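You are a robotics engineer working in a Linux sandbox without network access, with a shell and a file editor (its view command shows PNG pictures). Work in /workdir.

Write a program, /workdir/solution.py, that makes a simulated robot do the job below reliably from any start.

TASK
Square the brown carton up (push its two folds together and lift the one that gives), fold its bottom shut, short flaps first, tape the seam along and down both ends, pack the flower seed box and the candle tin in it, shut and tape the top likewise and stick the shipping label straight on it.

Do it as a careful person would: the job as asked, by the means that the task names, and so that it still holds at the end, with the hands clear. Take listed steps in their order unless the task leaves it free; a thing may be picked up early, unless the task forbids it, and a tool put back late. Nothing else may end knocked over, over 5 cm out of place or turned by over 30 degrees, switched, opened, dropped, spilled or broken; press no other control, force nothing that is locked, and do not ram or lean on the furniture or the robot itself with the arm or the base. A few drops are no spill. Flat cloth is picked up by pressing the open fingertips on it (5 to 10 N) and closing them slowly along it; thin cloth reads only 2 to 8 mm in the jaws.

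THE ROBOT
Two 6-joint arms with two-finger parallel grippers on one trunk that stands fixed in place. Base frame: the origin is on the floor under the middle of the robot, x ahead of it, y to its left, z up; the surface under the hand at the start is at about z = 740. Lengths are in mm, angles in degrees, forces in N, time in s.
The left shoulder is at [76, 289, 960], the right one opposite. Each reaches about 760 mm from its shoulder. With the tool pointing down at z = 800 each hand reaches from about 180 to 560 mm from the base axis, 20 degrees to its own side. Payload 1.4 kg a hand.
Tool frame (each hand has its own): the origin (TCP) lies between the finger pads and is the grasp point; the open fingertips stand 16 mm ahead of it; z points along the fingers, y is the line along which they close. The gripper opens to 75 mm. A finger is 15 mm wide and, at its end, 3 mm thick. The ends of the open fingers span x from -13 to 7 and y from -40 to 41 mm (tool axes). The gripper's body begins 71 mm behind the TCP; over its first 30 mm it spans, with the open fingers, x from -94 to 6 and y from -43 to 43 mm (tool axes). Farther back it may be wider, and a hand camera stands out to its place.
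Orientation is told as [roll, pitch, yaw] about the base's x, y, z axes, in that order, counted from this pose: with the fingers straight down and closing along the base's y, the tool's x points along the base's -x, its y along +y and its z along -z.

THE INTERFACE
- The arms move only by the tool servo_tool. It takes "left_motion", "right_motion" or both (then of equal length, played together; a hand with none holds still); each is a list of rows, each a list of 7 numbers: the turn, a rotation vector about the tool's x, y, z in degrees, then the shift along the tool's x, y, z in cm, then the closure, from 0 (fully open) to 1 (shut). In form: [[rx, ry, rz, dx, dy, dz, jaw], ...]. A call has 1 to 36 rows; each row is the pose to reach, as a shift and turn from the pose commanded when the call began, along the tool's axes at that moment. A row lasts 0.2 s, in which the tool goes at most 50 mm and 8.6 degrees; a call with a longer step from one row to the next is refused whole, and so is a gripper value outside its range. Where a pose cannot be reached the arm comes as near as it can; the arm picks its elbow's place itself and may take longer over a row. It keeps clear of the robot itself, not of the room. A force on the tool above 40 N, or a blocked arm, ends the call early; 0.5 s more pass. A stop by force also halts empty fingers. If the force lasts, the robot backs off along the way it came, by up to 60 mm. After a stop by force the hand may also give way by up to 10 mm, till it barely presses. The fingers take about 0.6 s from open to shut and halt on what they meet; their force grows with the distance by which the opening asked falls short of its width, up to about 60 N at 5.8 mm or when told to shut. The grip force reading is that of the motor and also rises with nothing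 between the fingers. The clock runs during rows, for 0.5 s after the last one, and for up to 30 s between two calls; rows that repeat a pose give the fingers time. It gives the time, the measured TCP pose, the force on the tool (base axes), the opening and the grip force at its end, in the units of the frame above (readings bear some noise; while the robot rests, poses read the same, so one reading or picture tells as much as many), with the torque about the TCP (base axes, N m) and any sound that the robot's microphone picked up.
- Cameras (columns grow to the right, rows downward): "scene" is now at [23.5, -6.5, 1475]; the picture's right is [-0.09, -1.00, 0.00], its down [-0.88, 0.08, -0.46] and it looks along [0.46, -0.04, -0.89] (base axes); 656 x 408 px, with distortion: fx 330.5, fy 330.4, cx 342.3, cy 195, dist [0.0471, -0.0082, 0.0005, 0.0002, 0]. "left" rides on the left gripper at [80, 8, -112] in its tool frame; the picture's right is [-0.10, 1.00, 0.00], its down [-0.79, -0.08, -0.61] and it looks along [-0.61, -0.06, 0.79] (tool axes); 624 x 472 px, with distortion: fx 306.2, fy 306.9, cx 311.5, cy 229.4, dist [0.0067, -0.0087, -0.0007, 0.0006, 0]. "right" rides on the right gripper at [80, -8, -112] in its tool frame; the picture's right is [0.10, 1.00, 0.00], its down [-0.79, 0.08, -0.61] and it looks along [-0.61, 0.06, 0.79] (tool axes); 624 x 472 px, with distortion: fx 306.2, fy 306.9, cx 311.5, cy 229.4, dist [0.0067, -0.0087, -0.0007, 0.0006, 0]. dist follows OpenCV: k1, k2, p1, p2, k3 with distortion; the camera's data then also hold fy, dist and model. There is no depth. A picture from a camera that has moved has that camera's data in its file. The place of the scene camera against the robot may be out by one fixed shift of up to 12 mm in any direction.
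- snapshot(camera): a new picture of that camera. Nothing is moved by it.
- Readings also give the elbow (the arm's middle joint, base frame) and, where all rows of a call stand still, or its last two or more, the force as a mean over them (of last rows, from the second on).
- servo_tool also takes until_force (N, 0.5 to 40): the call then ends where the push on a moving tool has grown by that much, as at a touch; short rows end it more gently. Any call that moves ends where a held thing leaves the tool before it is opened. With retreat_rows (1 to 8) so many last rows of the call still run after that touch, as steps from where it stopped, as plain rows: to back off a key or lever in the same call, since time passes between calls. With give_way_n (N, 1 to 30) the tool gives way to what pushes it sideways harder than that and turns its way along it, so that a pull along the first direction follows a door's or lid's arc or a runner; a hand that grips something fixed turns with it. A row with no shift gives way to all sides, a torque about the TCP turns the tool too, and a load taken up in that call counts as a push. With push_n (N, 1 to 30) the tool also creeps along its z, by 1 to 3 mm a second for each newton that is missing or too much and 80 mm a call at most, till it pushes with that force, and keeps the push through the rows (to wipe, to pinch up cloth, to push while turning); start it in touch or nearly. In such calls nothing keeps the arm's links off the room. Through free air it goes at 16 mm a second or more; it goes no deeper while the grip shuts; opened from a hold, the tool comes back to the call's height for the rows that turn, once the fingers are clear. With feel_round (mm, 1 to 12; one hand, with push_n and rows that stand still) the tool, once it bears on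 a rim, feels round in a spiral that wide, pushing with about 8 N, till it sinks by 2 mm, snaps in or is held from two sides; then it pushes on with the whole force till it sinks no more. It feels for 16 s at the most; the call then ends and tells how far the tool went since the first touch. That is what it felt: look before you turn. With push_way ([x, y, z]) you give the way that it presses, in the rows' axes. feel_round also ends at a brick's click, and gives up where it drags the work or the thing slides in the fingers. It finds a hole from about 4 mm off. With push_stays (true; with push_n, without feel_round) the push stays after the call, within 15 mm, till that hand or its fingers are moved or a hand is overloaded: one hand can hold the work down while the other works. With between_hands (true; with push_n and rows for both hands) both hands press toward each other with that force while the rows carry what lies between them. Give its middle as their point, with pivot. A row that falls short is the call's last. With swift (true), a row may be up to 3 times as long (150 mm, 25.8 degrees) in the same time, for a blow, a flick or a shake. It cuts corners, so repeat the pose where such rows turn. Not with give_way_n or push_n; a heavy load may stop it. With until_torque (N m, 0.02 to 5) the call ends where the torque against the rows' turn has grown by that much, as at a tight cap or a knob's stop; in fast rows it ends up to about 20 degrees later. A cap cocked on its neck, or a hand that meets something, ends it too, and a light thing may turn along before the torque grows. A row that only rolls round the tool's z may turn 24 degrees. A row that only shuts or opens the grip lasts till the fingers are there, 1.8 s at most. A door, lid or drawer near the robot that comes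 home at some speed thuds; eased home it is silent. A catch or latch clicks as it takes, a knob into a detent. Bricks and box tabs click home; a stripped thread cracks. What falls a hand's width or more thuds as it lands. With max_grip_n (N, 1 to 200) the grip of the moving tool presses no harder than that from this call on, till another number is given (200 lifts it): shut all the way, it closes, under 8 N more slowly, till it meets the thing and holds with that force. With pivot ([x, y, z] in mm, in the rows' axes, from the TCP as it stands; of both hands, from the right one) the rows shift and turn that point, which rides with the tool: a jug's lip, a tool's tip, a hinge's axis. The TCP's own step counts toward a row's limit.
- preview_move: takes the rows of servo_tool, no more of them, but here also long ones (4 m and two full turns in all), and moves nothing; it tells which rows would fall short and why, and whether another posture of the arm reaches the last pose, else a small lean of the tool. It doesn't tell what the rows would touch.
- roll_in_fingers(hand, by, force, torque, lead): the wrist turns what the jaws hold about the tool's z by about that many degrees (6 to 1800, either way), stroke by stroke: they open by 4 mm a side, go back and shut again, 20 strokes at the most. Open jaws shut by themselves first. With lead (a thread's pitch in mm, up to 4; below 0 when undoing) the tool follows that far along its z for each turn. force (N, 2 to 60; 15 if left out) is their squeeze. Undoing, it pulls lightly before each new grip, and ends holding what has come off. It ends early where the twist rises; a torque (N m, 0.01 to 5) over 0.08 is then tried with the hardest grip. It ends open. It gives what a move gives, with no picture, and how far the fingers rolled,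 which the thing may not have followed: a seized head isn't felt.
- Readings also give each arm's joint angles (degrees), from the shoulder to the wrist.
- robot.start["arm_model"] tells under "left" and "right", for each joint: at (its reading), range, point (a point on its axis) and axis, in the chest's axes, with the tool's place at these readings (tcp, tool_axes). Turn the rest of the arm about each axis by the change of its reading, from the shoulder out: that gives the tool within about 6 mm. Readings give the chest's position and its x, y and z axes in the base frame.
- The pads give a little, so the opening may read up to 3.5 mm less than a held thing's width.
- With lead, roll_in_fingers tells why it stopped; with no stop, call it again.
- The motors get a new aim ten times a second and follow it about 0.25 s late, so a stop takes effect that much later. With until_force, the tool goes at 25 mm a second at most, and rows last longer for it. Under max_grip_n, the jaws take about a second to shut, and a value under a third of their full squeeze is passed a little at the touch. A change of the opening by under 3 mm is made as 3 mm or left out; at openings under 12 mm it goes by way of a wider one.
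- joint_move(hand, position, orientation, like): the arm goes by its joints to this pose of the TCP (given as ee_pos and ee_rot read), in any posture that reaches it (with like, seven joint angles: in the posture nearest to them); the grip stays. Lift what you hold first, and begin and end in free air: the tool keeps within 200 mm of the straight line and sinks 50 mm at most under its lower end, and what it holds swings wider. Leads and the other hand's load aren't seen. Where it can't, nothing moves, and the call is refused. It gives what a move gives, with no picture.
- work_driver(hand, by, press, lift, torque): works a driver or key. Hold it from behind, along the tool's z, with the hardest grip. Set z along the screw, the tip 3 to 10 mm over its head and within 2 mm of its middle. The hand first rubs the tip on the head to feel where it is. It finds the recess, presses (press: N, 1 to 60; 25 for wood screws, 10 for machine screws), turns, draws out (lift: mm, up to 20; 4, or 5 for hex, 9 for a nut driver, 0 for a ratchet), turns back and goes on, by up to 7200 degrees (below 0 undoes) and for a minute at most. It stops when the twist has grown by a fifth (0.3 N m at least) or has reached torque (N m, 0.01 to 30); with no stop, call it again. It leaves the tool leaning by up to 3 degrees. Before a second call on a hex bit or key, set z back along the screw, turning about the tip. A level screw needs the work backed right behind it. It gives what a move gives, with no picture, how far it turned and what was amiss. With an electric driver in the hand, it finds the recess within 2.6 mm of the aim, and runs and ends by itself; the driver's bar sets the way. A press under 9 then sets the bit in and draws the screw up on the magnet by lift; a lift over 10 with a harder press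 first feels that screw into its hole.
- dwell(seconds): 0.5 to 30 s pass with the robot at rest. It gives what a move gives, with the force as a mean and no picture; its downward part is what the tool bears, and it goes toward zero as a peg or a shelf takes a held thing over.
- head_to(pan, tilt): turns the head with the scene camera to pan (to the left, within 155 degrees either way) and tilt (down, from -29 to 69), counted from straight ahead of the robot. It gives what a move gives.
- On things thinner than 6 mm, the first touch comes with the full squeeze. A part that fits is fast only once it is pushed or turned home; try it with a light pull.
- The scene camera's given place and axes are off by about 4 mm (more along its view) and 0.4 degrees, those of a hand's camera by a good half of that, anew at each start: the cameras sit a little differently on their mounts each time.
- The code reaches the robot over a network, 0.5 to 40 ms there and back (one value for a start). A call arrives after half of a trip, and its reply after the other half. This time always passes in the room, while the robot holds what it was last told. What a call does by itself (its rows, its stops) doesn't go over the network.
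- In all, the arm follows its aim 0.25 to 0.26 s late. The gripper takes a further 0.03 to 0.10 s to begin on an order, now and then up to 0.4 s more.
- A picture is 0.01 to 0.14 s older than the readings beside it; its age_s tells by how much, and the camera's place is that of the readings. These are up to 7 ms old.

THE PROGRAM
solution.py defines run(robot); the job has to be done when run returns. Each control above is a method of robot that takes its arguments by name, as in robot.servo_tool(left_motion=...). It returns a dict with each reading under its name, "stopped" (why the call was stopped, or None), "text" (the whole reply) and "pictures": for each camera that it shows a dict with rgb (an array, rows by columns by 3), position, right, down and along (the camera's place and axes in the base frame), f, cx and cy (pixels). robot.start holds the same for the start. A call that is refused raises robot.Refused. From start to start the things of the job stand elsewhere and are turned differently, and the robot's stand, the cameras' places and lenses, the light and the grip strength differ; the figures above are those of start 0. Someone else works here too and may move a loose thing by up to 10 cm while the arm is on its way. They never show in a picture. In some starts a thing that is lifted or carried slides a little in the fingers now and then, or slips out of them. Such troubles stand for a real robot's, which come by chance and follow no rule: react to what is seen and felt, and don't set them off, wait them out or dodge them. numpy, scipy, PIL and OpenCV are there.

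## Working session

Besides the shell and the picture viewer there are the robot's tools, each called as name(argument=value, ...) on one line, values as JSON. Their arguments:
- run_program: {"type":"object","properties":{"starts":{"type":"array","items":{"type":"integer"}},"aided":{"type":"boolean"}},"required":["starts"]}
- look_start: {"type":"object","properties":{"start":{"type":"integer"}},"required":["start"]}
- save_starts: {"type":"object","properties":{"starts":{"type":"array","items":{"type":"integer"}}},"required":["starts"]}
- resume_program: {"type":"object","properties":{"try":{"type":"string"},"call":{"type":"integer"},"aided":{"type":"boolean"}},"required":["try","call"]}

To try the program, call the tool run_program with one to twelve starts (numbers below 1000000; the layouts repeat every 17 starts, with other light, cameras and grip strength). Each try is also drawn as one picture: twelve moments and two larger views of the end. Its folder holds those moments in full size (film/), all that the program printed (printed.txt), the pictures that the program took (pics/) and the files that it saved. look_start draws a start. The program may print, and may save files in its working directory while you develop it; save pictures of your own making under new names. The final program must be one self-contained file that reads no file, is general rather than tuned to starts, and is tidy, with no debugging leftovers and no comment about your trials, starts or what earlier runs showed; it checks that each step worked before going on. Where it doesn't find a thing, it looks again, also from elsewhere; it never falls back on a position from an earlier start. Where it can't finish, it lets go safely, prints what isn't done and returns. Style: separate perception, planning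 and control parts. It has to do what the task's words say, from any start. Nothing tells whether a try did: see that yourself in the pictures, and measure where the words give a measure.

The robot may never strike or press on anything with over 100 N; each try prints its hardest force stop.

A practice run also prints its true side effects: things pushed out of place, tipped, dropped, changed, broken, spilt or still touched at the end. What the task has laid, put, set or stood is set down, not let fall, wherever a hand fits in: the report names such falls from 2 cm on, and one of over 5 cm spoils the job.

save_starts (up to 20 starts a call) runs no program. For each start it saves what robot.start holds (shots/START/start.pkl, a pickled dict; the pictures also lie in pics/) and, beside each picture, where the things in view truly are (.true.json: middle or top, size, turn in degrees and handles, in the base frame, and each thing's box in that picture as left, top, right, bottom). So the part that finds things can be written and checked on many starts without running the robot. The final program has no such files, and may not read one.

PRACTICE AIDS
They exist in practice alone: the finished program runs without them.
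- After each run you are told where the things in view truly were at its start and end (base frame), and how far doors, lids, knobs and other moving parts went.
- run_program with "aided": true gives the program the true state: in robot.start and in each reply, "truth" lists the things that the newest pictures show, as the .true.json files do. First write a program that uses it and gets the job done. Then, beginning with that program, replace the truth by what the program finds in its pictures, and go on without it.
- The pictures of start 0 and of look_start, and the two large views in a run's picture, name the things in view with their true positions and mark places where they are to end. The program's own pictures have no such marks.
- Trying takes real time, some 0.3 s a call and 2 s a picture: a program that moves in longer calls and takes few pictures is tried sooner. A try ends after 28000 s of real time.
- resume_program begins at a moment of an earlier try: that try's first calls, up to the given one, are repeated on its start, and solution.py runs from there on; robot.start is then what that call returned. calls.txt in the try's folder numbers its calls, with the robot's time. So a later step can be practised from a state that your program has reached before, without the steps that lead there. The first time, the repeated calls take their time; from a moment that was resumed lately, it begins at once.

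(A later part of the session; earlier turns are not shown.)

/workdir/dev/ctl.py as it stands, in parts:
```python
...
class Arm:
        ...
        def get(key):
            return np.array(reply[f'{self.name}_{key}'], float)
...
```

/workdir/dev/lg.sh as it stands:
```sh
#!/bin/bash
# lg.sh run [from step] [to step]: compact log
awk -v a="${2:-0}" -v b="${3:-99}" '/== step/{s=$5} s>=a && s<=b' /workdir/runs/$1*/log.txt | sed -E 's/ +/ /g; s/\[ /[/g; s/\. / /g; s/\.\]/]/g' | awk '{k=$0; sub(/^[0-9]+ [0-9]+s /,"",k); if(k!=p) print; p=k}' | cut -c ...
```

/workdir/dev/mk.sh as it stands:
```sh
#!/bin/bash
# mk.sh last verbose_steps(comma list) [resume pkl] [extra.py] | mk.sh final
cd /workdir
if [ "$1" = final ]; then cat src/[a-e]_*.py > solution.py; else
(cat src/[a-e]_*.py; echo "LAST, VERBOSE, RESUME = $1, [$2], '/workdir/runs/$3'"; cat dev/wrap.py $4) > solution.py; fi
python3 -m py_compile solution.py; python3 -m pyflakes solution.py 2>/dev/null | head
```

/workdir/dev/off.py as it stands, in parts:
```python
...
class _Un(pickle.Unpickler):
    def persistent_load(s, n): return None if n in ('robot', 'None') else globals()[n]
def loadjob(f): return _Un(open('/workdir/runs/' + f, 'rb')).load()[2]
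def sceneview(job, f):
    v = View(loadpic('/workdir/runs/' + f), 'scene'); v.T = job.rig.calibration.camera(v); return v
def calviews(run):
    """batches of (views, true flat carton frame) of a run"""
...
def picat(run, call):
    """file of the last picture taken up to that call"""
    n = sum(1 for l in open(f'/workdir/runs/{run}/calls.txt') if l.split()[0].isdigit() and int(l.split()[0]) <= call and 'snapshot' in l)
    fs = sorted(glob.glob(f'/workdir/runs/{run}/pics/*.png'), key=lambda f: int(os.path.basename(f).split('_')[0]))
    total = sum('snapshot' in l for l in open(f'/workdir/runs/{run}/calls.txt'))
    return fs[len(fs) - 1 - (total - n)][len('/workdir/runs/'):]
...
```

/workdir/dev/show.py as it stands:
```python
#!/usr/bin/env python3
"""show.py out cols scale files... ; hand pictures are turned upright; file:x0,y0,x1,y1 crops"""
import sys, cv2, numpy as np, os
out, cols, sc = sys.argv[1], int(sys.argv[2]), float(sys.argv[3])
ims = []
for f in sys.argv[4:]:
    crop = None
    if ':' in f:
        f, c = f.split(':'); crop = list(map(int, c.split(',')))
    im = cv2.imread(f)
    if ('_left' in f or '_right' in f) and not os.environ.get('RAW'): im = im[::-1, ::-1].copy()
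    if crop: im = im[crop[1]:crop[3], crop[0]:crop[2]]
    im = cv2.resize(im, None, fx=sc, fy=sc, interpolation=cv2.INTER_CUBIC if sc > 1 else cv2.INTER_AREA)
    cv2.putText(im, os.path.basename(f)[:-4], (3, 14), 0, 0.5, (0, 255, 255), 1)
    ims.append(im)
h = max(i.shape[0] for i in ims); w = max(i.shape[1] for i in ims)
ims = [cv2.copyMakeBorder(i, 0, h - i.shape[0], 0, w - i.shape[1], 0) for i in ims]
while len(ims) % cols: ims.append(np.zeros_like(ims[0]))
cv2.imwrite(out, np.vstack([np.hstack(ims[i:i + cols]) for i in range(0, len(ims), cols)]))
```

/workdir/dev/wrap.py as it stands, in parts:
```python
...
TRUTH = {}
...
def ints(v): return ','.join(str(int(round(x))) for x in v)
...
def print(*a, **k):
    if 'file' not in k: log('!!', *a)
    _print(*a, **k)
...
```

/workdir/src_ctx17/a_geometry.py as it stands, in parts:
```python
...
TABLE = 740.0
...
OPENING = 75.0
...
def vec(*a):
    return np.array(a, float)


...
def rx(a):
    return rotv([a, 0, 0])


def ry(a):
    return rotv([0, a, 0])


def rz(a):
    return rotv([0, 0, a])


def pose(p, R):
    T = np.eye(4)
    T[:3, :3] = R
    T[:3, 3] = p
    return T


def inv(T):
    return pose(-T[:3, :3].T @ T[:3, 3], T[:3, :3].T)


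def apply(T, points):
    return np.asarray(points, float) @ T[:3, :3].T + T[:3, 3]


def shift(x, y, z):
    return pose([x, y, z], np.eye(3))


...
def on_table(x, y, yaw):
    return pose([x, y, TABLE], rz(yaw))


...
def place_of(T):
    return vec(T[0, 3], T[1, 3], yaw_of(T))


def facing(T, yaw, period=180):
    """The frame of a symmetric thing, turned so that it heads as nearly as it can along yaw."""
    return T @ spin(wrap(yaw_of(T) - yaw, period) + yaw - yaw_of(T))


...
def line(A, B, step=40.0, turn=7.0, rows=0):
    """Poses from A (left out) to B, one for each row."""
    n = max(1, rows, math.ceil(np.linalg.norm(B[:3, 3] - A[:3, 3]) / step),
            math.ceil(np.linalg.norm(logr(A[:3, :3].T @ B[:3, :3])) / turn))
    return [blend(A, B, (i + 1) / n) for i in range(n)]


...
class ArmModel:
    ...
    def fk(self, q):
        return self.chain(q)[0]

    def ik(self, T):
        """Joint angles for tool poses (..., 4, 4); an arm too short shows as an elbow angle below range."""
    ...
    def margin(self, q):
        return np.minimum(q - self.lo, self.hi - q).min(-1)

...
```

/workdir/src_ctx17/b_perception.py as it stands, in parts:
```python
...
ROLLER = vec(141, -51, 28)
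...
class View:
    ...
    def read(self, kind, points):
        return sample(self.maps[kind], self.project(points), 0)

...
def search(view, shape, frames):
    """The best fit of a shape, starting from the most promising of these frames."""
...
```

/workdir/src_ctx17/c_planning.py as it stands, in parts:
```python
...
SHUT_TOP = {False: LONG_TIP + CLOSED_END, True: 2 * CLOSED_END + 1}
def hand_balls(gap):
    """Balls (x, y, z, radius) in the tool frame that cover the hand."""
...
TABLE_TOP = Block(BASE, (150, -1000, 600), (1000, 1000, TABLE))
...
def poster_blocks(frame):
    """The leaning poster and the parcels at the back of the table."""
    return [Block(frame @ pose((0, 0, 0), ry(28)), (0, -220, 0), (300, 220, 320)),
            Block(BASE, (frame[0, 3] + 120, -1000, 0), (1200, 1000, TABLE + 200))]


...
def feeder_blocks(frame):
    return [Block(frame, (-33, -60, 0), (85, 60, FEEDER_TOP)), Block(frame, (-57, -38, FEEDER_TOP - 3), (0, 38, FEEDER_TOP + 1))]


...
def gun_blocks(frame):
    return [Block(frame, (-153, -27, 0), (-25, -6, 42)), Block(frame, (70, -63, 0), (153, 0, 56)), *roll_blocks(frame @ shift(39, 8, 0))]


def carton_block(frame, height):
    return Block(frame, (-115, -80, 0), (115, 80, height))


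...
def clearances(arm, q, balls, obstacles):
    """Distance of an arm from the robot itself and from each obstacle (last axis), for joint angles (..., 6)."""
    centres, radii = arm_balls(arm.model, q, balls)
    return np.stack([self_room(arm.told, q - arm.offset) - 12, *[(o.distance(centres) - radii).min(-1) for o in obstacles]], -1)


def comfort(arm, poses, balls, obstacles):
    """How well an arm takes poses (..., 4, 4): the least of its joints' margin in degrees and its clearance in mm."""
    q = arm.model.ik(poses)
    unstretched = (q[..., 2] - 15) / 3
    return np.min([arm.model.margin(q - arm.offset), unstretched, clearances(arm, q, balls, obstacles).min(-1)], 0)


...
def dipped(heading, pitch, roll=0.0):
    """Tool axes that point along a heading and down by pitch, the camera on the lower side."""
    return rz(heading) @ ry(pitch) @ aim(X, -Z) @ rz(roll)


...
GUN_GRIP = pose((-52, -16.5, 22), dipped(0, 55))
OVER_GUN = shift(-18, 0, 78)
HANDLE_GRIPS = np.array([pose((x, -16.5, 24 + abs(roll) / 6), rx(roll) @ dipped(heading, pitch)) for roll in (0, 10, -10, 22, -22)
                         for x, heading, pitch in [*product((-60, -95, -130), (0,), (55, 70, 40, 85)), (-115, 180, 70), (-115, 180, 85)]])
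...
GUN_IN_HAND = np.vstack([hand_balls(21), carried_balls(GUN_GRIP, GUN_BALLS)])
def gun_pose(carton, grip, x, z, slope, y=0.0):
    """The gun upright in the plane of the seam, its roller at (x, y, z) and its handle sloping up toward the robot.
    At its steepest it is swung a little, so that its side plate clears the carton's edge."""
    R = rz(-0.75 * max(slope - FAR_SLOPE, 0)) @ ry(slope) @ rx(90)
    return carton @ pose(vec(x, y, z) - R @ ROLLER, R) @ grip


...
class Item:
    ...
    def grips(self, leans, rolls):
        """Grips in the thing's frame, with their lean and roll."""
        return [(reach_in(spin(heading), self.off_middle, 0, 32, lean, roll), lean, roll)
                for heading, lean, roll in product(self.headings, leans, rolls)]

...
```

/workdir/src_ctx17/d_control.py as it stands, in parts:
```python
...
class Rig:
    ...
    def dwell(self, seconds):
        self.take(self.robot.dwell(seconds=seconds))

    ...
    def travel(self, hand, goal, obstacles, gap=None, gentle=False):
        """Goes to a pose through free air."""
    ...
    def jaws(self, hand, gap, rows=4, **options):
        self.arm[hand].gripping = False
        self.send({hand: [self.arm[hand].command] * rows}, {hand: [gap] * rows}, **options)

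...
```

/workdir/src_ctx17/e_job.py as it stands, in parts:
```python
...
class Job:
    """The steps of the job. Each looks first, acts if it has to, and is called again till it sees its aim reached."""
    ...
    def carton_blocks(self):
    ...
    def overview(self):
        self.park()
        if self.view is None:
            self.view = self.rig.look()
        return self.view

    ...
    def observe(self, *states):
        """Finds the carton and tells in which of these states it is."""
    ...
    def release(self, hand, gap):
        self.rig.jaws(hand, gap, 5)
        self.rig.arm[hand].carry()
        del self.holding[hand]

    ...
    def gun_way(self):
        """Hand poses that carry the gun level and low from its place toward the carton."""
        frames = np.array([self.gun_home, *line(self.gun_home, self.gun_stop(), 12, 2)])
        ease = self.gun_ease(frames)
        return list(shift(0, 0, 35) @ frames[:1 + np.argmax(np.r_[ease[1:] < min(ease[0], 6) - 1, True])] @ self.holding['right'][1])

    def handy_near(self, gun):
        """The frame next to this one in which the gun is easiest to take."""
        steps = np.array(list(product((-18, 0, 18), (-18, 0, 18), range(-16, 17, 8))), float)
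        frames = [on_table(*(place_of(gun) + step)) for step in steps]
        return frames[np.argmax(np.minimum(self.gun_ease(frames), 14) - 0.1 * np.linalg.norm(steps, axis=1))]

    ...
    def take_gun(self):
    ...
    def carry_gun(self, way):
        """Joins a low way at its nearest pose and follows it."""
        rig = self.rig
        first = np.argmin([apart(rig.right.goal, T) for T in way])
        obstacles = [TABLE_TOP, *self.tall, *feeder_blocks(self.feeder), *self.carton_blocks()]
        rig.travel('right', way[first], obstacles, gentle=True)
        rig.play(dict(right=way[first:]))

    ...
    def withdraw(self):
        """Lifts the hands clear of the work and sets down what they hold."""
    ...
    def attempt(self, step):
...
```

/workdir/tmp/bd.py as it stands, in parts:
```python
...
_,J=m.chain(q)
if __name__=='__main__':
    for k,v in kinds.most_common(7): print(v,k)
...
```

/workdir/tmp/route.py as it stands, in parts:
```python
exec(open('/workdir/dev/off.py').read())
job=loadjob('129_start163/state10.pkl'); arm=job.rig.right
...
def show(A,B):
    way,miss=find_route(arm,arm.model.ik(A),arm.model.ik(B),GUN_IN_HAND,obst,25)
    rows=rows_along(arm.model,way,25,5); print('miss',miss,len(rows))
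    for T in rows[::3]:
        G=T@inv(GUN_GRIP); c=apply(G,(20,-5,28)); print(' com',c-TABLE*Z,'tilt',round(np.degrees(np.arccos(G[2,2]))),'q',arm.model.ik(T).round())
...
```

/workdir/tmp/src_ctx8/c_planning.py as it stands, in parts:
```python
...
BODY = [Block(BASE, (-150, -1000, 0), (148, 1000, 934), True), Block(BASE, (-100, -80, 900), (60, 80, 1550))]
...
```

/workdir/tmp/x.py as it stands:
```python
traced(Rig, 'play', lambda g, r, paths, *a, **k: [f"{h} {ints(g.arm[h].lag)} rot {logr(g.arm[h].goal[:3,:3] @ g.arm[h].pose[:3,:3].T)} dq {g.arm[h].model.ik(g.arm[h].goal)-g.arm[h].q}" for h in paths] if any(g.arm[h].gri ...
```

```bash
cd /workdir && cat > tmp/route2.py <<'E'
exec(open('/workdir/dev/off.py').read())
cases=[]
for d in sorted(glob.glob('/workdir/runs/12[79]_*/state10.pkl')+glob.glob('/workdir/runs/11[47]_*/state10.pkl')):
    j=loadjob(d[len('/workdir/runs/'):]); n=int(d.split('start')[1].split('/')[0])%17
    if n not in [c[0] for c in cases]: cases.append((n,j))
cases.sort(key=lambda c:c[0])
print([(n,*place_of(j.places.bottom_along).round().astype(int).tolist(),*place_of(j.places.top_along).round().astype(int).tolist()) for n,j in cases])
def ev(j,upright,mk):
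    carton=facing(j.places.top_along if upright else j.places.bottom_along,0); top=SHUT_TOP[upright]
    st=mk(carton,top); path=np.array([p for a,b in zip(st,st[1:]) for p in line(a,b,25,5)])
    arm=j.rig.right; q=arm.model.ik(path)
    cl=clearances(arm,q,GUN_IN_HAND,[carton_block(carton,top),*j.tall,*BODY])
    G=path@inv(GUN_GRIP); com=G[:,:3,:3]@vec(20,-5,28)+G[:,:3,3]
    return arm.model.margin(q-arm.offset).min(),cl[:,0].min(),cl[:,1].min(),cl[:,2:].min(),np.linalg.norm(np.diff(com,axis=0),axis=1).sum(),com[:,2].max()-TABLE,len(path)
def report(name,mk):
    for up in (False,True):
        r=np.array([ev(j,up,mk) for n,j in cases]); print(name,up,'joint,self,carton,other',r[:,:4].min(0),'len,h,rows',r[:,4:].max(0))
if __name__=='__main__':
  for sl,z0 in ((52,-35),(60,-35),(52,-10)):
    for x,y,dz,yaw in ((-110,-180,-20,20),(-90,-190,-10,10),(-70,-200,-20,10)):
        report((sl,z0,x,y,dz,yaw),lambda c,top:[gun_pose(c,GUN_GRIP,-145,top+z0,sl),c@pose((x,y,top+dz),rz(yaw))@GUN_GRIP])
  for x,y,dz,yaw in ((60,-180,0,0),(80,-170,20,0),(40,-190,10,0)):
    report((x,y,dz,yaw),lambda c,top:[c@pose((x,y,top+dz),rz(yaw))@GUN_GRIP,gun_pose(c,GUN_GRIP,150,top+25,62)])
E
python3 tmp/route2.py
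```

```text
[(0, 430, -130, 0, 440, -110, 12), (1, 430, -130, 0, 430, -110, 12), (2, 430, -130, 0, 430, -90, 16), (3, 430, -160, 0, 460, -190, 0), (4, 430, -130, 0, 430, -110, 12), (5, 430, -130, 0, 450, -170, 4), (6, 430, -130, 0, 430, -110, 12), (7, 430, -130, 0, 440, -110, 12), (8, 430, -130, 0, 430, -110, 12), (9, 430, -130, 0, 440, -110, 12), (10, 430, -130, 0, 430, -110, 12), (11, 430, -130, 0, 440, -120, 8), (12, 430, -130, 0, 430, -110, 12), (13, 430, -150, 0, 440, -160, 8), (14, 430, -130, 0, 430, -110, 12), (15, 430, -130, 0, 430, -110, 12), (16, 420, -140, 0, 420, -110, 12)]Traceback (most recent call last):
  File "/workdir/tmp/route2.py", line 21, in <module>
    report((sl,z0,x,y,dz,yaw),lambda c,top:[gun_pose(c,GUN_GRIP,-145,top+z0,sl),c@pose((x,y,top+dz),rz(yaw))@GUN_GRIP])
    ~~~~~~^^^^^^^^^^^^^^^^^^^^^^^^^^^^^^^^^^^^^^^^^^^^^^^^^^^^^^^^^^^^^^^^^^^^^^^^^^^^^^^^^^^^^^^^^^^^^^^^^^^^^^^^^^^^^
  File "/workdir/tmp/route2.py", line 17, in report
    r=np.array([ev(j,up,mk) for n,j in cases]); print(name,up,'joint,self,carton,other',r[:,:4].min(0),'len,h,rows',r[:,4:].max(0))
                ~~^^^^^^^^^
  File "/workdir/tmp/route2.py", line 12, in ev
    cl=clearances(arm,q,GUN_IN_HAND,[carton_block(carton,top),*j.tall,*BODY])
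                                                               ^^^^^^
  File "/workdir/src/e_job.py", line 252, in tall
    return [*self.backdrop, wall_block(self.left_edge)]
             ^^^^^^^^^^^^^
AttributeError: 'Job' object has no attribute 'backdrop'
```

```bash
cd /workdir && python3 - <<'E'
s=open('dev/off.py').read()
s=s.replace("def loadjob(f): return _Un(open('/workdir/runs/' + f, 'rb')).load()[2]","""def loadjob(f):
    j = _Un(open('/workdir/runs/' + f, 'rb')).load()[2]
    if 'poster' in j.__dict__ and j.poster is not None: j.backdrop = poster_blocks(j.poster)
    return j""")
open('dev/off.py','w').write(s)
E
python3 tmp/route2.py | tail -n +2
```

```text
(52, -35, -110, -180, -20, 20) False joint,self,carton,other [ 15.   -6.4 -37.3  58.8] len,h,rows [206.8 264.7  23. ]
(52, -35, -110, -180, -20, 20) True joint,self,carton,other [ 23.6  -3.8 -37.3  26.1] len,h,rows [206.8 190.9  23. ]
(52, -35, -90, -190, -10, 10) False joint,self,carton,other [ 15.8   3.8 -30.2  72.2] len,h,rows [221.4 264.7  22. ]
(52, -35, -90, -190, -10, 10) True joint,self,carton,other [ 23.8   6.  -30.2  35.9] len,h,rows [221.4 190.9  22. ]
(52, -35, -70, -200, -20, 10) False joint,self,carton,other [ 16.8  11.9 -33.9  74. ] len,h,rows [241.7 264.2  22. ]
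(52, -35, -70, -200, -20, 10) True joint,self,carton,other [ 23.9  11.  -33.9  29.8] len,h,rows [241.7 190.5  22. ]
(60, -35, -110, -180, -20, 20) False joint,self,carton,other [ 14.7   2.5 -33.2  58.8] len,h,rows [201.8 268.2  23. ]
(60, -35, -110, -180, -20, 20) True joint,self,carton,other [ 24.6  13.8 -33.2  26.1] len,h,rows [201.8 194.5  23. ]
(60, -35, -90, -190, -10, 10) False joint,self,carton,other [ 15.2  11.1 -32.6  72.2] len,h,rows [214.8 268.2  22. ]
(60, -35, -90, -190, -10, 10) True joint,self,carton,other [ 25.1  22.8 -32.6  35.9] len,h,rows [214.8 194.5  22. ]
(60, -35, -70, -200, -20, 10) False joint,self,carton,other [ 16.  21. -35.  74.] len,h,rows [234.3 267.8  22. ]
(60, -35, -70, -200, -20, 10) True joint,self,carton,other [ 25.7  31.  -35.   29.8] len,h,rows [234.3 194.   22. ]
(52, -10, -110, -180, -20, 20) False joint,self,carton,other [ 10.8  -2.8 -36.   58.8] len,h,rows [217.1 288.6  23. ]
(52, -10, -110, -180, -20, 20) True joint,self,carton,other [ 19.8  -0.9 -36.   26.1] len,h,rows [217.1 214.8  23. ]
(52, -10, -90, -190, -10, 10) False joint,self,carton,other [ 11.6   6.6 -30.2  72.2] len,h,rows [230.  288.5  22. ]
(52, -10, -90, -190, -10, 10) True joint,self,carton,other [ 20.2   8.8 -30.2  35.9] len,h,rows [230.  214.8  22. ]
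(52, -10, -70, -200, -20, 10) False joint,self,carton,other [ 12.5  14.8 -33.9  74. ] len,h,rows [250.5 288.1  22. ]
(52, -10, -70, -200, -20, 10) True joint,self,carton,other [ 20.6  13.1 -33.9  29.8] len,h,rows [250.5 214.3  22. ]
(60, -180, 0, 0) False joint,self,carton,other [  7.6 113.2  26.6  -4.7] len,h,rows [222.5 332.7  22. ]
(60, -180, 0, 0) True joint,self,carton,other [ 10.7 115.1  26.6 -68.1] len,h,rows [222.5 258.9  22. ]
(80, -170, 20, 0) False joint,self,carton,other [  4.8 108.4  27.  -10.6] len,h,rows [201.  332.7  22. ]
(80, -170, 20, 0) True joint,self,carton,other [  8.5 111.4  27.  -72.2] len,h,rows [201.  258.9  22. ]
(40, -190, 10, 0) False joint,self,carton,other [  7.5 111.1  26.   11.5] len,h,rows [230.5 332.7  22. ]
(40, -190, 10, 0) True joint,self,carton,other [ 10.7 114.   26.  -52.3] len,h,rows [230.5 258.9  22. ]
```

```bash
cd /workdir && cat runs/129_start164/printed.txt; cat > dev/x_drop.py <<'E'
def drop_test(self, upright):
    rig = self.rig
    self.observe('upright' if upright else 'inverted'); carton = facing(self.carton.frame, 0); top = SHUT_TOP[upright]
    for name, where in DROPS:
        if not self.attempt(self.fetch_gun): return True
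        self.take_gun(); self.carry_gun(self.gun_way())
        T = where(carton, top)
        rig.travel('right', T, [TABLE_TOP, *self.tall, *self.carton_blocks()], gentle=True)
        rig.jaws('right', 24); rig.dwell(1.5)
        self.release('right', OPENING)
        G = T @ inv(GUN_GRIP)
        self.withdraw(); TRUTH.pop('green tape gun', None); self.overview()
        t = TRUTH.get('green tape gun')
        print(name, 'from', ints(apply(G, (0, 0, 28))), '->', t and (ints(t['centre']), round(t['yaw']), t.get('tilt')))
    self.attempt(self.fetch_gun)
    return True
Job.tape_end = drop_test
def at(x, y, z, yaw=0, slope=0, roll=0): return lambda c, top: c @ pose((x, y, z + 28), rz(yaw) @ ry(slope) @ rx(roll)) @ shift(-20, 5, -28) @ GUN_GRIP
E
cat dev/x_drop.py > tmp/x.py; echo "DROPS=[('level190',at(-60,-260,190,10)),('level190b',at(40,-260,190,0)),('tilt20',at(-40,-260,190,0,10,18)),('tilt20low',at(-40,-260,90,0,10,18)),('tilt45low',at(-40,-260,90,0,22,42)),('tilt45',at(-40,-260,190,0,22,42))]" >> tmp/x.py; dev/mk.sh 11 "" 129_start164/state10.pkl tmp/x.py
```

```text
[0:0] [1:6] [2:53] [3:53] [4:97] [5:136] [6:162] [7:209] [8:260] [9:284] [10:484] [11:672] [12:738] [13:780] [14:824] [15:968] [16:1141] end [1256, 1250.5]
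```

resume_program(try="129_start164", call=484, aided=true)

```text
start 164: the program ran to its end; ended at 713 s after 177 calls; force stops 0; side effects: none; picture: runs/130_start164/film.png
truly, at the start (base frame, mm): brown carton middle [413.0, -253.0, 742.0], turned -72.0 degrees; flower seed box middle [419.0, -30.0, 760.0], turned -161.0 degrees; brown carton inside top [371.0, -267.0, 818.0], turned -72.0 degrees; candle tin middle [368.0, 119.0, 761.0], turned -63.0 degrees; shipping label middle [528.0, 145.0, 815.0], turned -112.0 degrees; brown carton left wall middle [402.0, -220.0, 748.0], turned to 2.0 degrees (shut 90.0, open 0.0); brown carton left bottom flap middle [321.0, -247.0, 748.0], turned to 0.0 degrees (shut 90.0, open 0.0); brown carton front bottom flap middle [329.0, -281.0, 742.0], turned to 0.0 degrees (shut 90.0, open 0.0); brown carton left top flap middle [482.0, -193.0, 748.0], turned to 0.0 degrees (shut 90.0, open 0.0); brown carton front top flap middle [497.0, -225.0, 742.0], turned to 0.0 degrees (shut 90.0, open 0.0); spare tape roll middle [435.0, 305.0, 764.0], turned -90.0 degrees; brown carton back wall middle [460.0, -395.0, 751.0], turned to 178.0 degrees (shut 90.0, open 0.0); brown carton back bottom flap middle [376.0, -424.0, 751.0], turned to 0.0 degrees (shut 90.0, open 0.0); brown carton back top flap middle [545.0, -367.0, 751.0], turned to 0.0 degrees (shut 90.0, open 0.0); label feeder middle [552.0, 136.0, 777.0], turned -112.0 degrees; spare printer roll middle [655.0, 275.0, 780.0], turned -90.0 degrees
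truly, at the end (base frame, mm): brown carton middle [432.0, -60.0, 866.0], turned -179.0 degrees; flower seed box middle [340.0, 241.0, 760.0], turned 81.0 degrees; brown carton inside top [433.0, -137.0, 911.0], turned -179.0 degrees; candle tin middle [305.0, 357.0, 761.0], turned -89.0 degrees; shipping label middle [528.0, 145.0, 815.0], turned -112.0 degrees; green tape gun middle [326.0, -422.0, 769.0], turned -11.0 degrees; spare tape roll middle [435.0, 305.0, 764.0], turned -90.0 degrees; brown carton back bottom flap middle [428.0, -183.0, 940.0], turned to 53.2 degrees (shut 90.0, open 0.0); brown carton right wall middle [318.0, -139.0, 866.0], turned to 87.4 degrees (shut 90.0, open 0.0); brown carton right bottom flap middle [356.0, -140.0, 914.0], turned to 88.8 degrees (shut 90.0, open 0.0); label feeder middle [552.0, 136.0, 777.0], turned -112.0 degrees; brown carton front bottom flap middle [432.0, -88.0, 943.0], turned to 47.6 degrees (shut 90.0, open 0.0); brown carton right top flap middle [318.0, -139.0, 782.0], turned to -0.1 degrees (shut 90.0, open 0.0)
truly, parts that move: brown carton left wall turns from 90 (shut) to 0 (open) degrees: 2 at the start, 2 to 135 on the way, 87.4 at the end; brown carton left bottom flap turns from 90 (shut) to 0 (open) degrees: 0 at the start, 0 to 143.5 on the way, 88.7 at the end; brown carton front bottom flap turns from 90 (shut) to 0 (open) degrees: 0 at the start, -2.1 to 82.3 on the way, 47.6 at the end; brown carton left top flap turns from 90 (shut) to 0 (open) degrees: 0 at the start, 0 to 0 on the way, -0 at the end; brown carton front top flap turns from 90 (shut) to 0 (open) degrees: 0 at the start, -2.1 to 5 on the way, 0.8 at the end; brown carton back wall turns from 90 (shut) to 0 (open)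 degrees: 178 at the start, 45 to 178 on the way, 92.6 at the end; brown carton back bottom flap turns from 90 (shut) to 0 (open) degrees: 0 at the start, -10.7 to 90.3 on the way, 53.2 at the end; brown carton back top flap turns from 90 (shut) to 0 (open) degrees: 0 at the start, -0.3 to 6.4 on the way, 1.9 at the end
[10:484] level190 from 349,-398,958 -> ('338,-398,769', 0, 0)
trouble: the tape gun is out of reach
trouble: the tape gun is out of reach
level190b from 449,-394,958 -> ('416,-428,769', -1, 0)
tilt20 from 370,-395,963 -> ('326,-422,769', -11, 0)
trouble: the tape gun is out of reach
trouble: the tape gun is out of reach
trouble: the tape gun is out of reach
trouble: the tape gun is out of reach
trouble: the tape gun is out of reach
end [661, 711.3]
```

```bash
cd /workdir; cat > tmp/reach.py <<'E'
exec(open('/workdir/dev/off.py').read())
job=loadjob('129_start164/state10.pkl'); job.flaps=(88,90,90)
obst=[*job.tall,*job.carton_blocks(),*BODY]
EXT=np.array([pose((x, -16.5, 24 + abs(roll) / 6), rx(roll) @ dipped(heading, pitch)) for roll in (0, 10, -10, 22, -22)
   for x, heading, pitch in [*product((-60, -95, -130), (0,), (55, 70, 40, 85, 25)), *product((-70,-100,-130),(0,),(100,115,130)), *product((-70,-100,-130),(180,),(50,70,85,100,120,140))]])
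def ease(g,grips):
    fr=np.array([g@OVER_GUN,g])
    return max(comfort(a,fr@grips[:,None],hand_balls(55),[*obst,*gun_blocks(g)[1:]]).min(1).max() for a in job.rig.arm.values())
ys=range(300,-760,-75)
for yaw in (0,-45,-90,45,90,180):
    print('yaw',yaw,' '*3,'old'.ljust(len(ys)),'ext')
    for x in range(740,200,-50):
        print(str(x).ljust(8),*[''.join('#' if ease(on_table(x,y,yaw),G)>2 else '.' for y in ys) for G in (HANDLE_GRIPS,EXT)])
E
python3 tmp/reach.py > tmp/o.txt; pr -3 -t -w 150 tmp/o.txt
```

```text
yaw 0	  old		  ext			  yaw -90     old	      ext		    yaw 90     old	       ext
740	 #####..#######. #####..#######.	  740	   ............... ...............	    740	     ............... ...............
690	 #####..######## #####..########	  690	   ............... ...............	    690	     ............... ...............
640	 #####...####### #####...#######	  640	   .######..###### .######..######	    640	     #...##......... #...##.........
590	 #####...####### #####...#######	  590	   .######...##### .######..######	    590	     ###...####..... ###..######....
540	 #####...####### #####...#######	  540	   .######...##### .######..######	    540	     ###...#####.... ###...######...
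490	 #####...####### #####...#######	  490	   .######...##### .######..######	    490	     ###...######... ###...#######..
440	 #####...####### #####...#######	  440	   .######...##### .######..######	    440	     ###...#######.. ###...#######..
390	 #####...####### #####...#######	  390	   .######...##### .######..######	    390	     ###...#######.. ###...########.
340	 ####....####### ####....#######	  340	   .######..###### .######..######	    340	     ###...########. ###...########.
290	 ..........##### ##........#####	  290	   .############## .##############	    290	     ####..########. ####..########.
240	 ...........#### ...........####	  240	   .######..###### .#######.######	    240	     ##############. ###############
yaw -45	    old		    ext			  yaw 45     old	     ext		    yaw 180	old		ext
740	 .#####....##### .######...#####	  740	   ##......##..... ##......##.....	    740	     ............... ...............
690	 ######...###### ######...######	  690	   ###..######.... ###..######....	    690	     ............... ...............
640	 ######...###### ######..#######	  640	   ###...######... ####..######...	    640	     ............... ...............
590	 ######...###### ######...######	  590	   ###...#######.. ####..#######..	    590	     ............... ...............
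540	 ######...###### ######...######	  540	   ####..#######.. ####..#######..	    540	     ............... ...............
490	 ######...###### ######...######	  490	   ####...#######. ####...#######.	    490	     ............... #####...####...
440	 ######..####### ######..#######	  440	   ####...#######. ####...#######.	    440	     #####...#####.. #####...######.
390	 ######..####### ######..#######	  390	   ####..######### ####..#########	    390	     #####...######. #####...#######
340	 ######..####### ######.########	  340	   #####.######### #####.#########	    340	     #####...####### #####...#######
290	 .####...####### #####...#######	  290	   ####...######## #####..########	    290	     #####...####### #####...#######
240	 ............### ...........####	  240	   ..........##### ..........#####	    240	     #####...####### #####...#######
```

```bash
cd /workdir && cat > tmp/route3.py <<'E'
__name__='x'
exec(open('/workdir/tmp/route2.py').read().replace("print([(n,","([(n,"))
def ev2(j,upright,z0,sl,y,dz,x=400):
    place=j.places.top_along if upright else j.places.bottom_along
    carton=facing(place,0); top=SHUT_TOP[upright]; arm=j.rig.right
    j.carton.frame=place; j.state='upright' if upright else 'inverted'; j.flaps=(88,90,90)
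    obst=[TABLE_TOP,*j.tall,*feeder_blocks(j.feeder),*j.carton_blocks(),*BODY]
    A=gun_pose(carton,GUN_GRIP,-150,top+z0,sl); B=shift(0,0,top+dz)@on_table(x,carton[1,3]+y,0)@GUN_GRIP
    q=np.linspace(arm.model.ik(A),arm.model.ik(B),25)
    if CART: q=arm.model.ik(np.array([A,*line(A,B,25,5)]))
    cl=clearances(arm,q,GUN_IN_HAND,obst)
    G=arm.model.fk(q)@inv(GUN_GRIP); com=G[:,:3,:3]@vec(20,-5,28)+G[:,:3,3]
    return arm.model.margin(q-arm.offset).min(),cl[:,0].min(),cl[0,-3],cl[:,-3].min(),cl[:,1:-3].min(),np.linalg.norm(np.diff(com,axis=0),axis=1).sum(),com[:,2].max()-TABLE
for CART in (0,1):
  for z0,y,dz in ((35,-250,30),(35,-200,30),(35,-200,0),(35,-250,-30),(20,-200,30),(20,-250,0),(0,-250,30)):
    r=np.array([ev2(j,up,z0,sl,y,dz) for n,j in cases for up in (False,True) for sl in (52,60)]); print(CART,z0,y,dz,'joint,self,start,carton,other',r[:,:5].min(0),'len,h',r[:,5:].max(0))
for n,j in cases:
    j.gun_home=j.handy_near(j.gun); j.holding['right']=None,GUN_GRIP
    print(n,place_of(j.gun_home).round(),place_of(j.gun_way()[-1]@inv(GUN_GRIP)).round(),end='; ')
E
python3 tmp/route3.py
```

```text
0 35 -250 30 joint,self,start,carton,other [  7.9  11.7  31.2 -12.7  46.1] len,h [349.5 342. ]
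0 35 -200 30 joint,self,start,carton,other [  7.9  10.3  31.2 -19.9  50.7] len,h [305.9 342. ]
0 35 -200 0 joint,self,start,carton,other [  7.9   8.4  31.2 -27.4  36.6] len,h [319.2 342. ]
0 35 -250 -30 joint,self,start,carton,other [  7.9  10.4  31.2 -23.2  17.9] len,h [377.9 342. ]
0 20 -200 30 joint,self,start,carton,other [ 11.6   8.2  22.7 -30.1  50.7] len,h [300.6 327. ]
0 20 -250 0 joint,self,start,carton,other [ 11.6   7.6  22.7 -28.3  32. ] len,h [355.5 327. ]
0 0 -250 30 joint,self,start,carton,other [ 14.7   5.5  19.  -34.7  46.1] len,h [339.1 307. ]
1 35 -250 30 joint,self,start,carton,other [ 0.4 25.4 31.2 -3.7 46.1] len,h [333. 342.]
1 35 -200 30 joint,self,start,carton,other [ 3.5 32.  31.2 -3.7 50.7] len,h [296.5 342. ]
1 35 -200 0 joint,self,start,carton,other [  4.7  28.8  31.2 -10.1  36.6] len,h [308.1 342. ]
1 35 -250 -30 joint,self,start,carton,other [  2.9  19.6  31.2 -15.7  17.9] len,h [355.9 342. ]
1 20 -200 30 joint,self,start,carton,other [  6.   28.6  22.7 -15.7  50.7] len,h [291.7 327. ]
1 20 -250 0 joint,self,start,carton,other [  4.3  20.3  22.7 -19.6  32. ] len,h [337.8 327. ]
1 0 -250 30 joint,self,start,carton,other [  6.1  20.   19.  -25.1  46.1] len,h [324. 307.]
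0 [ 355. -525.   17.] [ 390. -360.   -0.]; 1 [ 516. -596.   10.] [ 390. -360.    0.]; 2 [ 553. -626.   15.] [ 390. -340.   -0.]; 3 [ 496. -630.    4.] [ 390. -440.    0.]; 4 [ 464. -523.    5.] [ 390. -360.    0.]; 5 [ 577. -659.  -13.] [ 390. -420.    0.]; 6 [ 501. -525.   10.] [ 390. -360.    0.]; 7 [ 531. -647.   -7.] [ 390. -360.    0.]; 8 [ 507. -599.    2.] [ 390. -360.   -0.]; 9 [ 549. -579.    7.] [ 390. -360.   -0.]; 10 [ 441. -560.   14.] [ 390. -360.    0.]; 11 [ 572. -599.    4.] [ 390. -370.   -0.]; 12 [ 478. -536.   14.] [ 390. -360.   -0.]; 13 [ 484. -667.  -12.] [ 431. -522.   -5.]; 14 [ 596. -636.  -14.] [ 390. -360.   -0.]; 15 [ 460. -535.  -11.] [ 390. -360.    0.]; 16 [ 442. -628.   -5.] [ 415. -488.   -3.]; 
```

```bash
cd /workdir && python3 - <<'E'
s=open('tmp/route3.py').read()
s=s[:s.index('for CART')].replace("if CART: q=arm.model.ik(np.array([A,*line(A,B,25,5)]))","P=inv(GUN_GRIP)@shift(*CART); q=arm.model.ik(np.array([A@P,*line(A@P,B@P,25,5)])@inv(P))").replace("carton[1,3]+y,0)","carton[1,3]+y,YAW)")
s+='''
for CART in (ROLLER,(39,8,28)):
 for YAW in (0,20):
  for z0,y,dz in ((35,-250,15),(35,-200,15),(35,-250,-30),(20,-200,15),(20,-250,0),(20,-250,-30),(5,-250,15)):
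    r=np.array([ev2(j,up,z0,sl,y,dz) for n,j in cases for up in (False,True) for sl in (52,60)]); print(CART[0],YAW,z0,y,dz,'joint,self,start,carton,other',r[:,:5].min(0),'len,h',r[:,5:].max(0))
'''
open('tmp/route4.py','w').write(s)
E
python3 tmp/route4.py
```

```text
141.0 0 35 -250 15 joint,self,start,carton,other [ 5.4 22.4 31.2 12.5 39. ] len,h [339.8 342. ]
141.0 0 35 -200 15 joint,self,start,carton,other [ 7.9 27.5 31.2 12.  43.7] len,h [304.9 342. ]
141.0 0 35 -250 -30 joint,self,start,carton,other [ 7.7 13.  31.2 -1.  17.9] len,h [357.4 342. ]
141.0 0 20 -200 15 joint,self,start,carton,other [11.4 26.1 22.7  1.1 43.7] len,h [299.7 327. ]
141.0 0 20 -250 0 joint,self,start,carton,other [ 8.6 17.2 22.7 -2.5 32. ] len,h [339.8 327. ]
141.0 0 20 -250 -30 joint,self,start,carton,other [ 10.   12.4  22.7 -11.5  17.9] len,h [350.9 327. ]
141.0 0 5 -250 15 joint,self,start,carton,other [  9.9  19.8  19.  -11.7  39. ] len,h [331.2 312.7]
141.0 20 35 -250 15 joint,self,start,carton,other [ 4.   9.1 31.2 12.  35.9] len,h [333.9 342. ]
141.0 20 35 -200 15 joint,self,start,carton,other [ 7.9 11.1 31.2 11.2 40.5] len,h [299.6 342. ]
141.0 20 35 -250 -30 joint,self,start,carton,other [ 6.6  3.2 31.2 -4.  14.8] len,h [352.2 342. ]
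141.0 20 20 -200 15 joint,self,start,carton,other [10.5  9.  22.7  1.2 40.5] len,h [294.2 327. ]
141.0 20 20 -250 0 joint,self,start,carton,other [ 7.2  5.7 22.7 -3.  28.9] len,h [333.9 327. ]
141.0 20 20 -250 -30 joint,self,start,carton,other [  8.9   0.4  22.7 -13.4  14.8] len,h [345.5 327. ]
141.0 20 5 -250 15 joint,self,start,carton,other [  8.4   5.6  19.  -11.8  35.9] len,h [324.9 312.4]
39 0 35 -250 15 joint,self,start,carton,other [ 3.3 21.2 31.2 -6.1 39. ] len,h [337.5 342. ]
39 0 35 -200 15 joint,self,start,carton,other [ 6.5 25.2 31.2 -7.1 43.7] len,h [301.5 342. ]
39 0 35 -250 -30 joint,self,start,carton,other [  5.1  14.4  31.2 -14.8  17.9] len,h [355.4 342. ]
39 0 20 -200 15 joint,self,start,carton,other [  9.   23.5  22.7 -18.4  43.7] len,h [296.1 327. ]
39 0 20 -250 0 joint,self,start,carton,other [  6.5  18.   22.7 -18.9  32. ] len,h [337.5 327. ]
39 0 20 -250 -30 joint,self,start,carton,other [  7.7  12.9  22.7 -24.   17.9] len,h [348.9 327. ]
39 0 5 -250 15 joint,self,start,carton,other [  8.2  17.3  19.  -27.6  39. ] len,h [328.4 312. ]
39 20 35 -250 15 joint,self,start,carton,other [ 1.2  7.9 31.2 -6.6 35.9] len,h [332.6 342. ]
39 20 35 -200 15 joint,self,start,carton,other [ 4.7 11.5 31.2 -8.4 40.5] len,h [297.2 342. ]
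39 20 35 -250 -30 joint,self,start,carton,other [  3.3   3.1  31.2 -15.5  14.8] len,h [350.8 342. ]
39 20 20 -200 15 joint,self,start,carton,other [  7.2   9.9  22.7 -18.6  40.5] len,h [291.7 327. ]
39 20 20 -250 0 joint,self,start,carton,other [  4.4   3.4  22.7 -20.3  28.9] len,h [332.6 327. ]
39 20 20 -250 -30 joint,self,start,carton,other [  5.8   1.5  22.7 -26.   14.8] len,h [344.2 327. ]
39 20 5 -250 15 joint,self,start,carton,other [  6.    2.5  19.  -27.9  35.9] len,h [323.4 312. ]
```

```bash
cd /workdir && dev/lg.sh 129_start170 10 10 | grep -v held_up | head -75 | sed -E 's/^[0-9]+ [0-9]+s //; s/roll //' | tr '\n' ';' | cut -c1-2600; echo; grep -h "grip right" runs/129*/log.txt | awk '{print $5,$6}' | tr '\n' ';'
```

```text
== step 10 tape the bottom;find carton [432.8 -124.4 0.9] [92 82 50 55] q0.86;find tape gun [355.2 -525.9 16.7] [] q0.67;refit q0.82 d1;approach right tape gun [355.4 -524.6 16.5];grip right 21.8 16.5 0,0,1;grip right 21.8 59.7 0,0,1;RESYNC right;refit q0.56 d190;roller off [11.4 140 -14.7];refit q0.85 d0;133 -60 [136 0 -54] ;123 -64 [134 1 -58] ;125 -64 [123 1 -73] ;125 -60 [125 3 -67] ;125 -55 [127 3 -65] ;125 -48 [154 17 -48] ;125 -41 [147 3 -51] ;125 -34 [126 -4 -47] r;125 -27 [125 -3 -36] ;125 -21 [124 -3 -33] ;125 -15 [124 -4 -25] ;125 -10 [124 -2 -12] ;127 -10 [164 -1 4] ;127 16 [162 -1 11] ;102 16 [127 0 21] ;102 9 [113 -4 13] ;HEARD snap, rip;102 9 [108 -4 11] sr;90 9 [89 -2 11] r;78 9 [76 1 11] ;66 9 [61 2 11] r;58 9 [56 1 11] ;SHORT left hand would fall short: row 4 (row 4: the arm would meet the other arm; short by 19.0 mm and 3.0 degrees; no clear posture reaches the last pose from here; it does wi;REACH ;46 9 [41 1 10] ;34 9 [27 -0 10] r;22 9 [17 0 10] r;10 9 [3 -0 9] ;-2 9 [-8 0 9] r;-14 9 [-21 -0 9] r;-26 9 [-32 -1 9] ;-38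 9 [-43 0 9] r;-50 9 [-56 0 9] r;-62 9 [-68 0 8] ;-74 9 [-80 -1 8] r;-76 9 [-81 -1 8] ;-88 9 [-91 -2 8] ;-97 9 [-99 -2 6] r;-96 16 [-92 -6 12] ;-133 16 [-128 -16 7] ;-133 -17 [-127 -6 -23] ;-120 -17 [-124 3 -31] ;-123 -18 [-106 -10 -16] ;STOP stopped in row 2 (right hand): the held thing left the tool; the commanded pose is now the measured one ('left', '483,-126,937', '0,-51,-64', 'F', '-1,0,0', 'q', '42,43,0,68,20,73,-14') ;HEARD snap, thud;RESYNC right;RESYNC left;!! trouble: stopped in row 2 (right hand): the held thing left the tool;find carton [434.9 -125.7 0.8] [91 78 86 60] q0.87;tape length 19;find tape gun [238.9 205 -54.6] [] q0.48;!! trouble: the tape gun is out of reach;find carton [435.5 -125.9 0.9] [91 77 86 60] q0.87;tape length 19;find tape gun [259.9 216.4 -88.5] [] q0.48;refit q0.42 d67;refit q0.44 d18;refit q0.41 d7;approach left tape gun [292.8 225.9 -56.1];!! trouble: the tape gun has been moved;find carton [435 -125.8 0.7] [91 75 87 59] q0.88;tape length 15;find tape gun [259.6 216.6 -88.1] [] q0.48;refit q0.41 d67;

flower seed;candle tin;3.2 19.4;3.0 19.3;22.1 18.4;21.9 58.4;flower seed;candle tin;5.5 8.6;3.1 18.0;3.1 17.2;21.8 17.3;21.8 57.2;3.9 9.8;3.1 18.9;21.8 18.2;21.8 58.0;flower seed;3.5 17.8;3.1 17.0;22.0 15.3;21.8 51.3;22.8 14.6;3.2 17.1;3.1 17.6;22.0 15.3;21.8 51.6;22.0 15.2;21.8 51.0;flower seed;candle tin;3.6 16.2;3.2 16.1;22.0 15.6;22.0 49.2;3.2 17.0;3.2 16.5;22.0 15.5;22.0 49.2;3.4 17.6;3.1 18.3;22.1 16.0;21.8 54.5;3.7 12.3;3.1 18.3;22.1 17.4;21.8 54.0;flower seed;candle tin;4.3 9.4;3.1 19.1;21.8 16.5;21.8 59.7;flower seed;flower seed;candle tin;4.4 10.4;3.0 18.6;22.1 17.2;21.9 57.2;3.9 9.4;3.0 19.6;22.1 17.2;21.9 57.5;flower seed;6.5 10.4;3.0 18.1;30.8 15.1;21.9 17.7;21.9 53.1;3.0 18.6;3.0 17.5;21.9 16.5;21.9 53.6;flower seed;candle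 tin;3.2 19.2;3.0 18.2;21.9 19.0;21.9 58.3;3.0 19.4;3.0 18.1;22.0 17.2;21.9 58.2;flower seed;5.1 10.5;3.0 16.0;21.9 16.7;21.9 51.4;3.0 17.8;3.0 21.4;21.9 15.7;21.9 51.3;
```

```bash
cd /workdir && dev/lg.sh 129_start170 10 10 | head -16 | cut -c1-220; python3 - <<'E'
exec(open('dev/off.py').read())
import re
l=[x for x in open('runs/129_start170/log.txt') if 'roller off' in x][0]; c=int(l.split()[0]); f=picat('129_start170',c); print(c,f)
l=[x for x in open('runs/129_start164/log.txt') if 'roller off' in x][0]; c=int(l.split()[0]); g=picat('129_start164',c)
os.system(f'python3 dev/show.py tmp/a.png 2 2.2 runs/{f}:240,0,520,260 runs/{g}:240,0,520,260')
E
grep -h "roller off" runs/1[0-2]*/log.txt | sed -E 's/.*off//; s/ +/ /g' | tr -d '[]' | awk '{printf "%d ", $2}'
```

```text
445 511s == step 10 tape the bottom
445 511s find carton [432.8 -124.4 0.9] [92 82 50 55] q0.86
445 511s find tape gun [355.2 -525.9 16.7] [] q0.67
447 516s held_up -1,3,-3
451 518s refit q0.82 d1
451 518s approach right tape gun [355.4 -524.6 16.5]
465 527s grip right 21.8 16.5 0,0,1
467 529s grip right 21.8 59.7 0,0,1
472 533s held_up -9,7,-16
473 534s RESYNC right
479 546s held_up -5,6,1
485 548s refit q0.56 d190
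485 548s roller off [11.4 140 -14.7]
486 548s refit q0.85 d0
488 554s held_up -1,1,-3
502 562s roll 133 -60 [136 0 -54] 
485 129_start170/pics/521_scene.png
-9 -12 -6 -8 -10 -10 -2 -7 -2 -9 -3 -8 -4 -8 -4 -5 2 -4 -2 -10 -5 -3 -7 -5 -8 1 -2 0 22 -11 -3 2 0 -7 -3 0 -8 -7 -4 0 -3 -6 -5 -10 -5 0 -6 -3 -5 -4 -10 -7 -2 -4 -6 9 4 2 -9 -14 -2 -10 -1 -8 1 -4 -3 -6 -7 -3 -10 -7 0 -7 -11 -8 -12 -8 -1 -7 -5 -7 0 -5 -2 -11 -6 -8 -5 -7 -10 4 -12 -2 3 -6 -7 8 -7 -4 -5 -1 -9 140 -5 -3 -8 -6 -5 -6 -2 -5 
```

View /workdir/tmp/a.png

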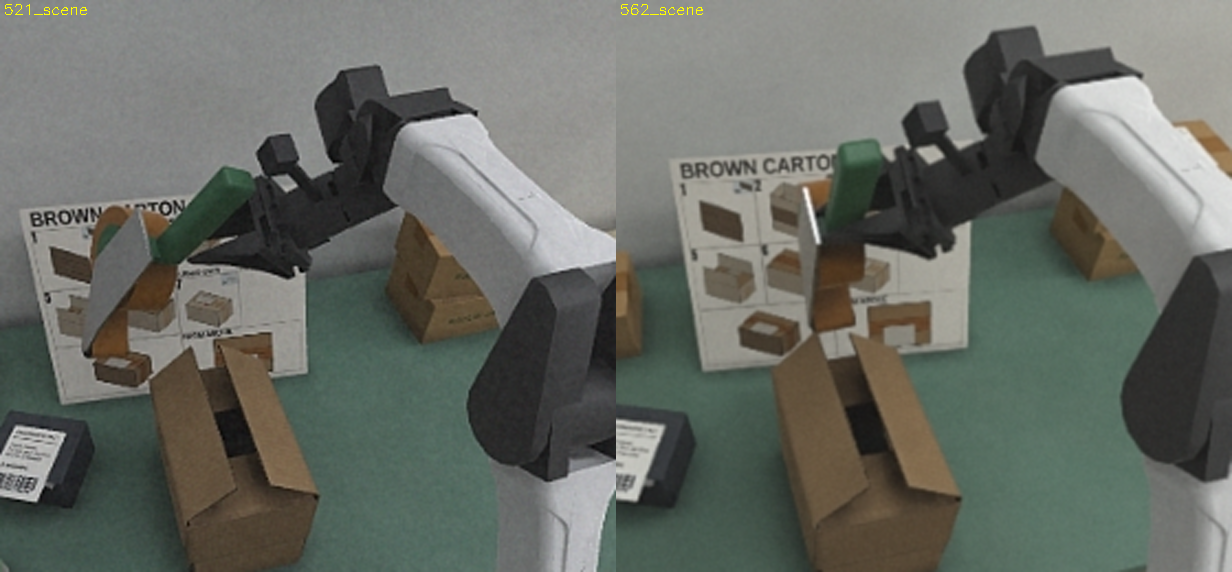

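```bash
cd /workdir; python3 - <<'E'
import glob,re
out=[]
for f in sorted(glob.glob('runs/*/log.txt')):
    L=open(f).read().split('\n')
    for i,l in enumerate(L):
        m=re.search(r'grip right (2\d\.\d) (\d+)',l)
        if m and int(m[2])>35:
            h=re.search(r'held_up (\S+)',L[i+1]); r=next((x for x in L[i:i+9] if 'roller off' in x),None)
            if h and r: 
                v=re.findall(r'-?\d+\.?\d*',r.split('off')[1])
                out.append((int(h[1].split(',')[2]),round(float(v[1])) if v else None,int(m[2]),f.split('/')[1].replace('_start',':')))
out.sort(key=lambda o:o[0]); print(len(out)); print(out[:14]); print([o[0] for o in out])
E
sed -n 465,480p runs/129_start170/calls.txt | tr '\n' ';'
```

```text
77
[(-16, None, 51, '113:114'), (-16, 140, 59, '129:170'), (-4, -6, 51, '129:174'), (-3, -7, 50, '117:135'), (-2, -4, 59, '114:119'), (-2, -6, 57, '127:158'), (-2, -9, 54, '129:168'), (-2, -2, 51, '129:174'), (-1, 0, 50, '114:118'), (-1, -11, 50, '127:159'), (-1, 8, 51, '129:165'), (-1, -8, 51, '129:165'), (-1, -1, 54, '129:168'), (0, -7, 52, '113:114')]
[-16, -16, -4, -3, -2, -2, -2, -2, -1, -1, -1, -1, -1, 0, 0, 0, 0, 0, 0, 1, 1, 1, 1, 1, 1, 1, 1, 2, 2, 2, 2, 2, 2, 2, 2, 2, 2, 2, 2, 3, 3, 3, 3, 4, 4, 4, 4, 4, 4, 4, 4, 5, 5, 5, 5, 5, 6, 6, 7, 7, 7, 7, 7, 8, 8, 8, 8, 8, 9, 9, 9, 9, 9, 10, 10, 11, 11]
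465 527.4 s servo_tool;466 527.4 s preview_move;467 529.4 s servo_tool;468 529.4 s preview_move;469 531.4 s servo_tool;470 531.4 s preview_move;471 532.3 s servo_tool;472 533.3 s dwell;473 534.0 s joint_move;474 534.0 s preview_move;475 535.0 s servo_tool;476 535.0 s preview_move;477 538.4 s servo_tool;478 538.8 s preview_move;479 545.9 s servo_tool;480 545.9 s preview_move;
```

```bash
cd /workdir && dev/lg.sh 113_start114 | grep -B9 -A22 "roller off None" | cut -c1-150; grep -h "roller off None" runs/*/log.txt | wc -l; grep -l "roller off None" runs/*/log.txt | tr '\n' ' '; python3 - <<'E'
exec(open('dev/off.py').read())
fs=[]
for r in ('129_start170','113_start114','129_start164'):
    L=open(f'runs/{r}/log.txt').read().split('\n')
    i=[i for i,x in enumerate(L) if 'roller off' in x and (r!='113_start114' or 'None' in x)][0]
    c=int([x for x in L[:i] if 'grip right' in x][-1].split()[0]); fs.append('runs/'+picat(r,c)+':112,0,512,472')
os.system('python3 dev/show.py tmp/a.png 3 1 '+' '.join(fs))
E
```

```text
436 524s held_up -4,2,-7
444 528s refit q0.81 d4
444 528s approach right tape gun [482.2 -534.7 14.3]
456 537s grip right 22.1 14.3 1,0,3
458 539s grip right 21.9 51.1 1,0,3
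463 543s held_up -10,4,-16
464 544s RESYNC right
472 558s held_up -4,6,-1
480 561s refit q-0.51 d176
480 561s roller off None
480 561s !! trouble: the tape gun does not sit well in the hand
487 571s held_up -22,-6,-37
488 572s RESYNC right
502 586s held_up 1,-3,1
503 586s find carton [429.1 -131.1 -0.8] [89 85 54 56] q0.92
503 586s find tape gun [489.3 -543.6 15.2] [] q0.74
505 591s held_up 0,0,-2
514 595s refit q0.81 d6
514 595s approach right tape gun [494.5 -541 15.4]
528 605s grip right 21.9 14.8 1,-2,3
530 607s grip right 21.9 52.1 1,-2,3
534 610s held_up -1,-1,1
540 623s held_up -1,-1,-4
548 626s refit q0.69 d16
548 626s roller off [0.3 -3.7 1 ]
549 626s refit q0.92 d0
551 632s held_up -4,-1,-9
559 638s roll 133 -60 [134 1 -55] 
561 639s roll 123 -64 [127 -1 -64] 
563 640s roll 125 -64 [123 0 -62] 
565 641s roll 125 -60 [122 0 -59] 
567 642s roll 125 -55 [122 0 -55] r
11
runs/069_start17/log.txt runs/069_start21/log.txt runs/113_start114/log.txt 
```

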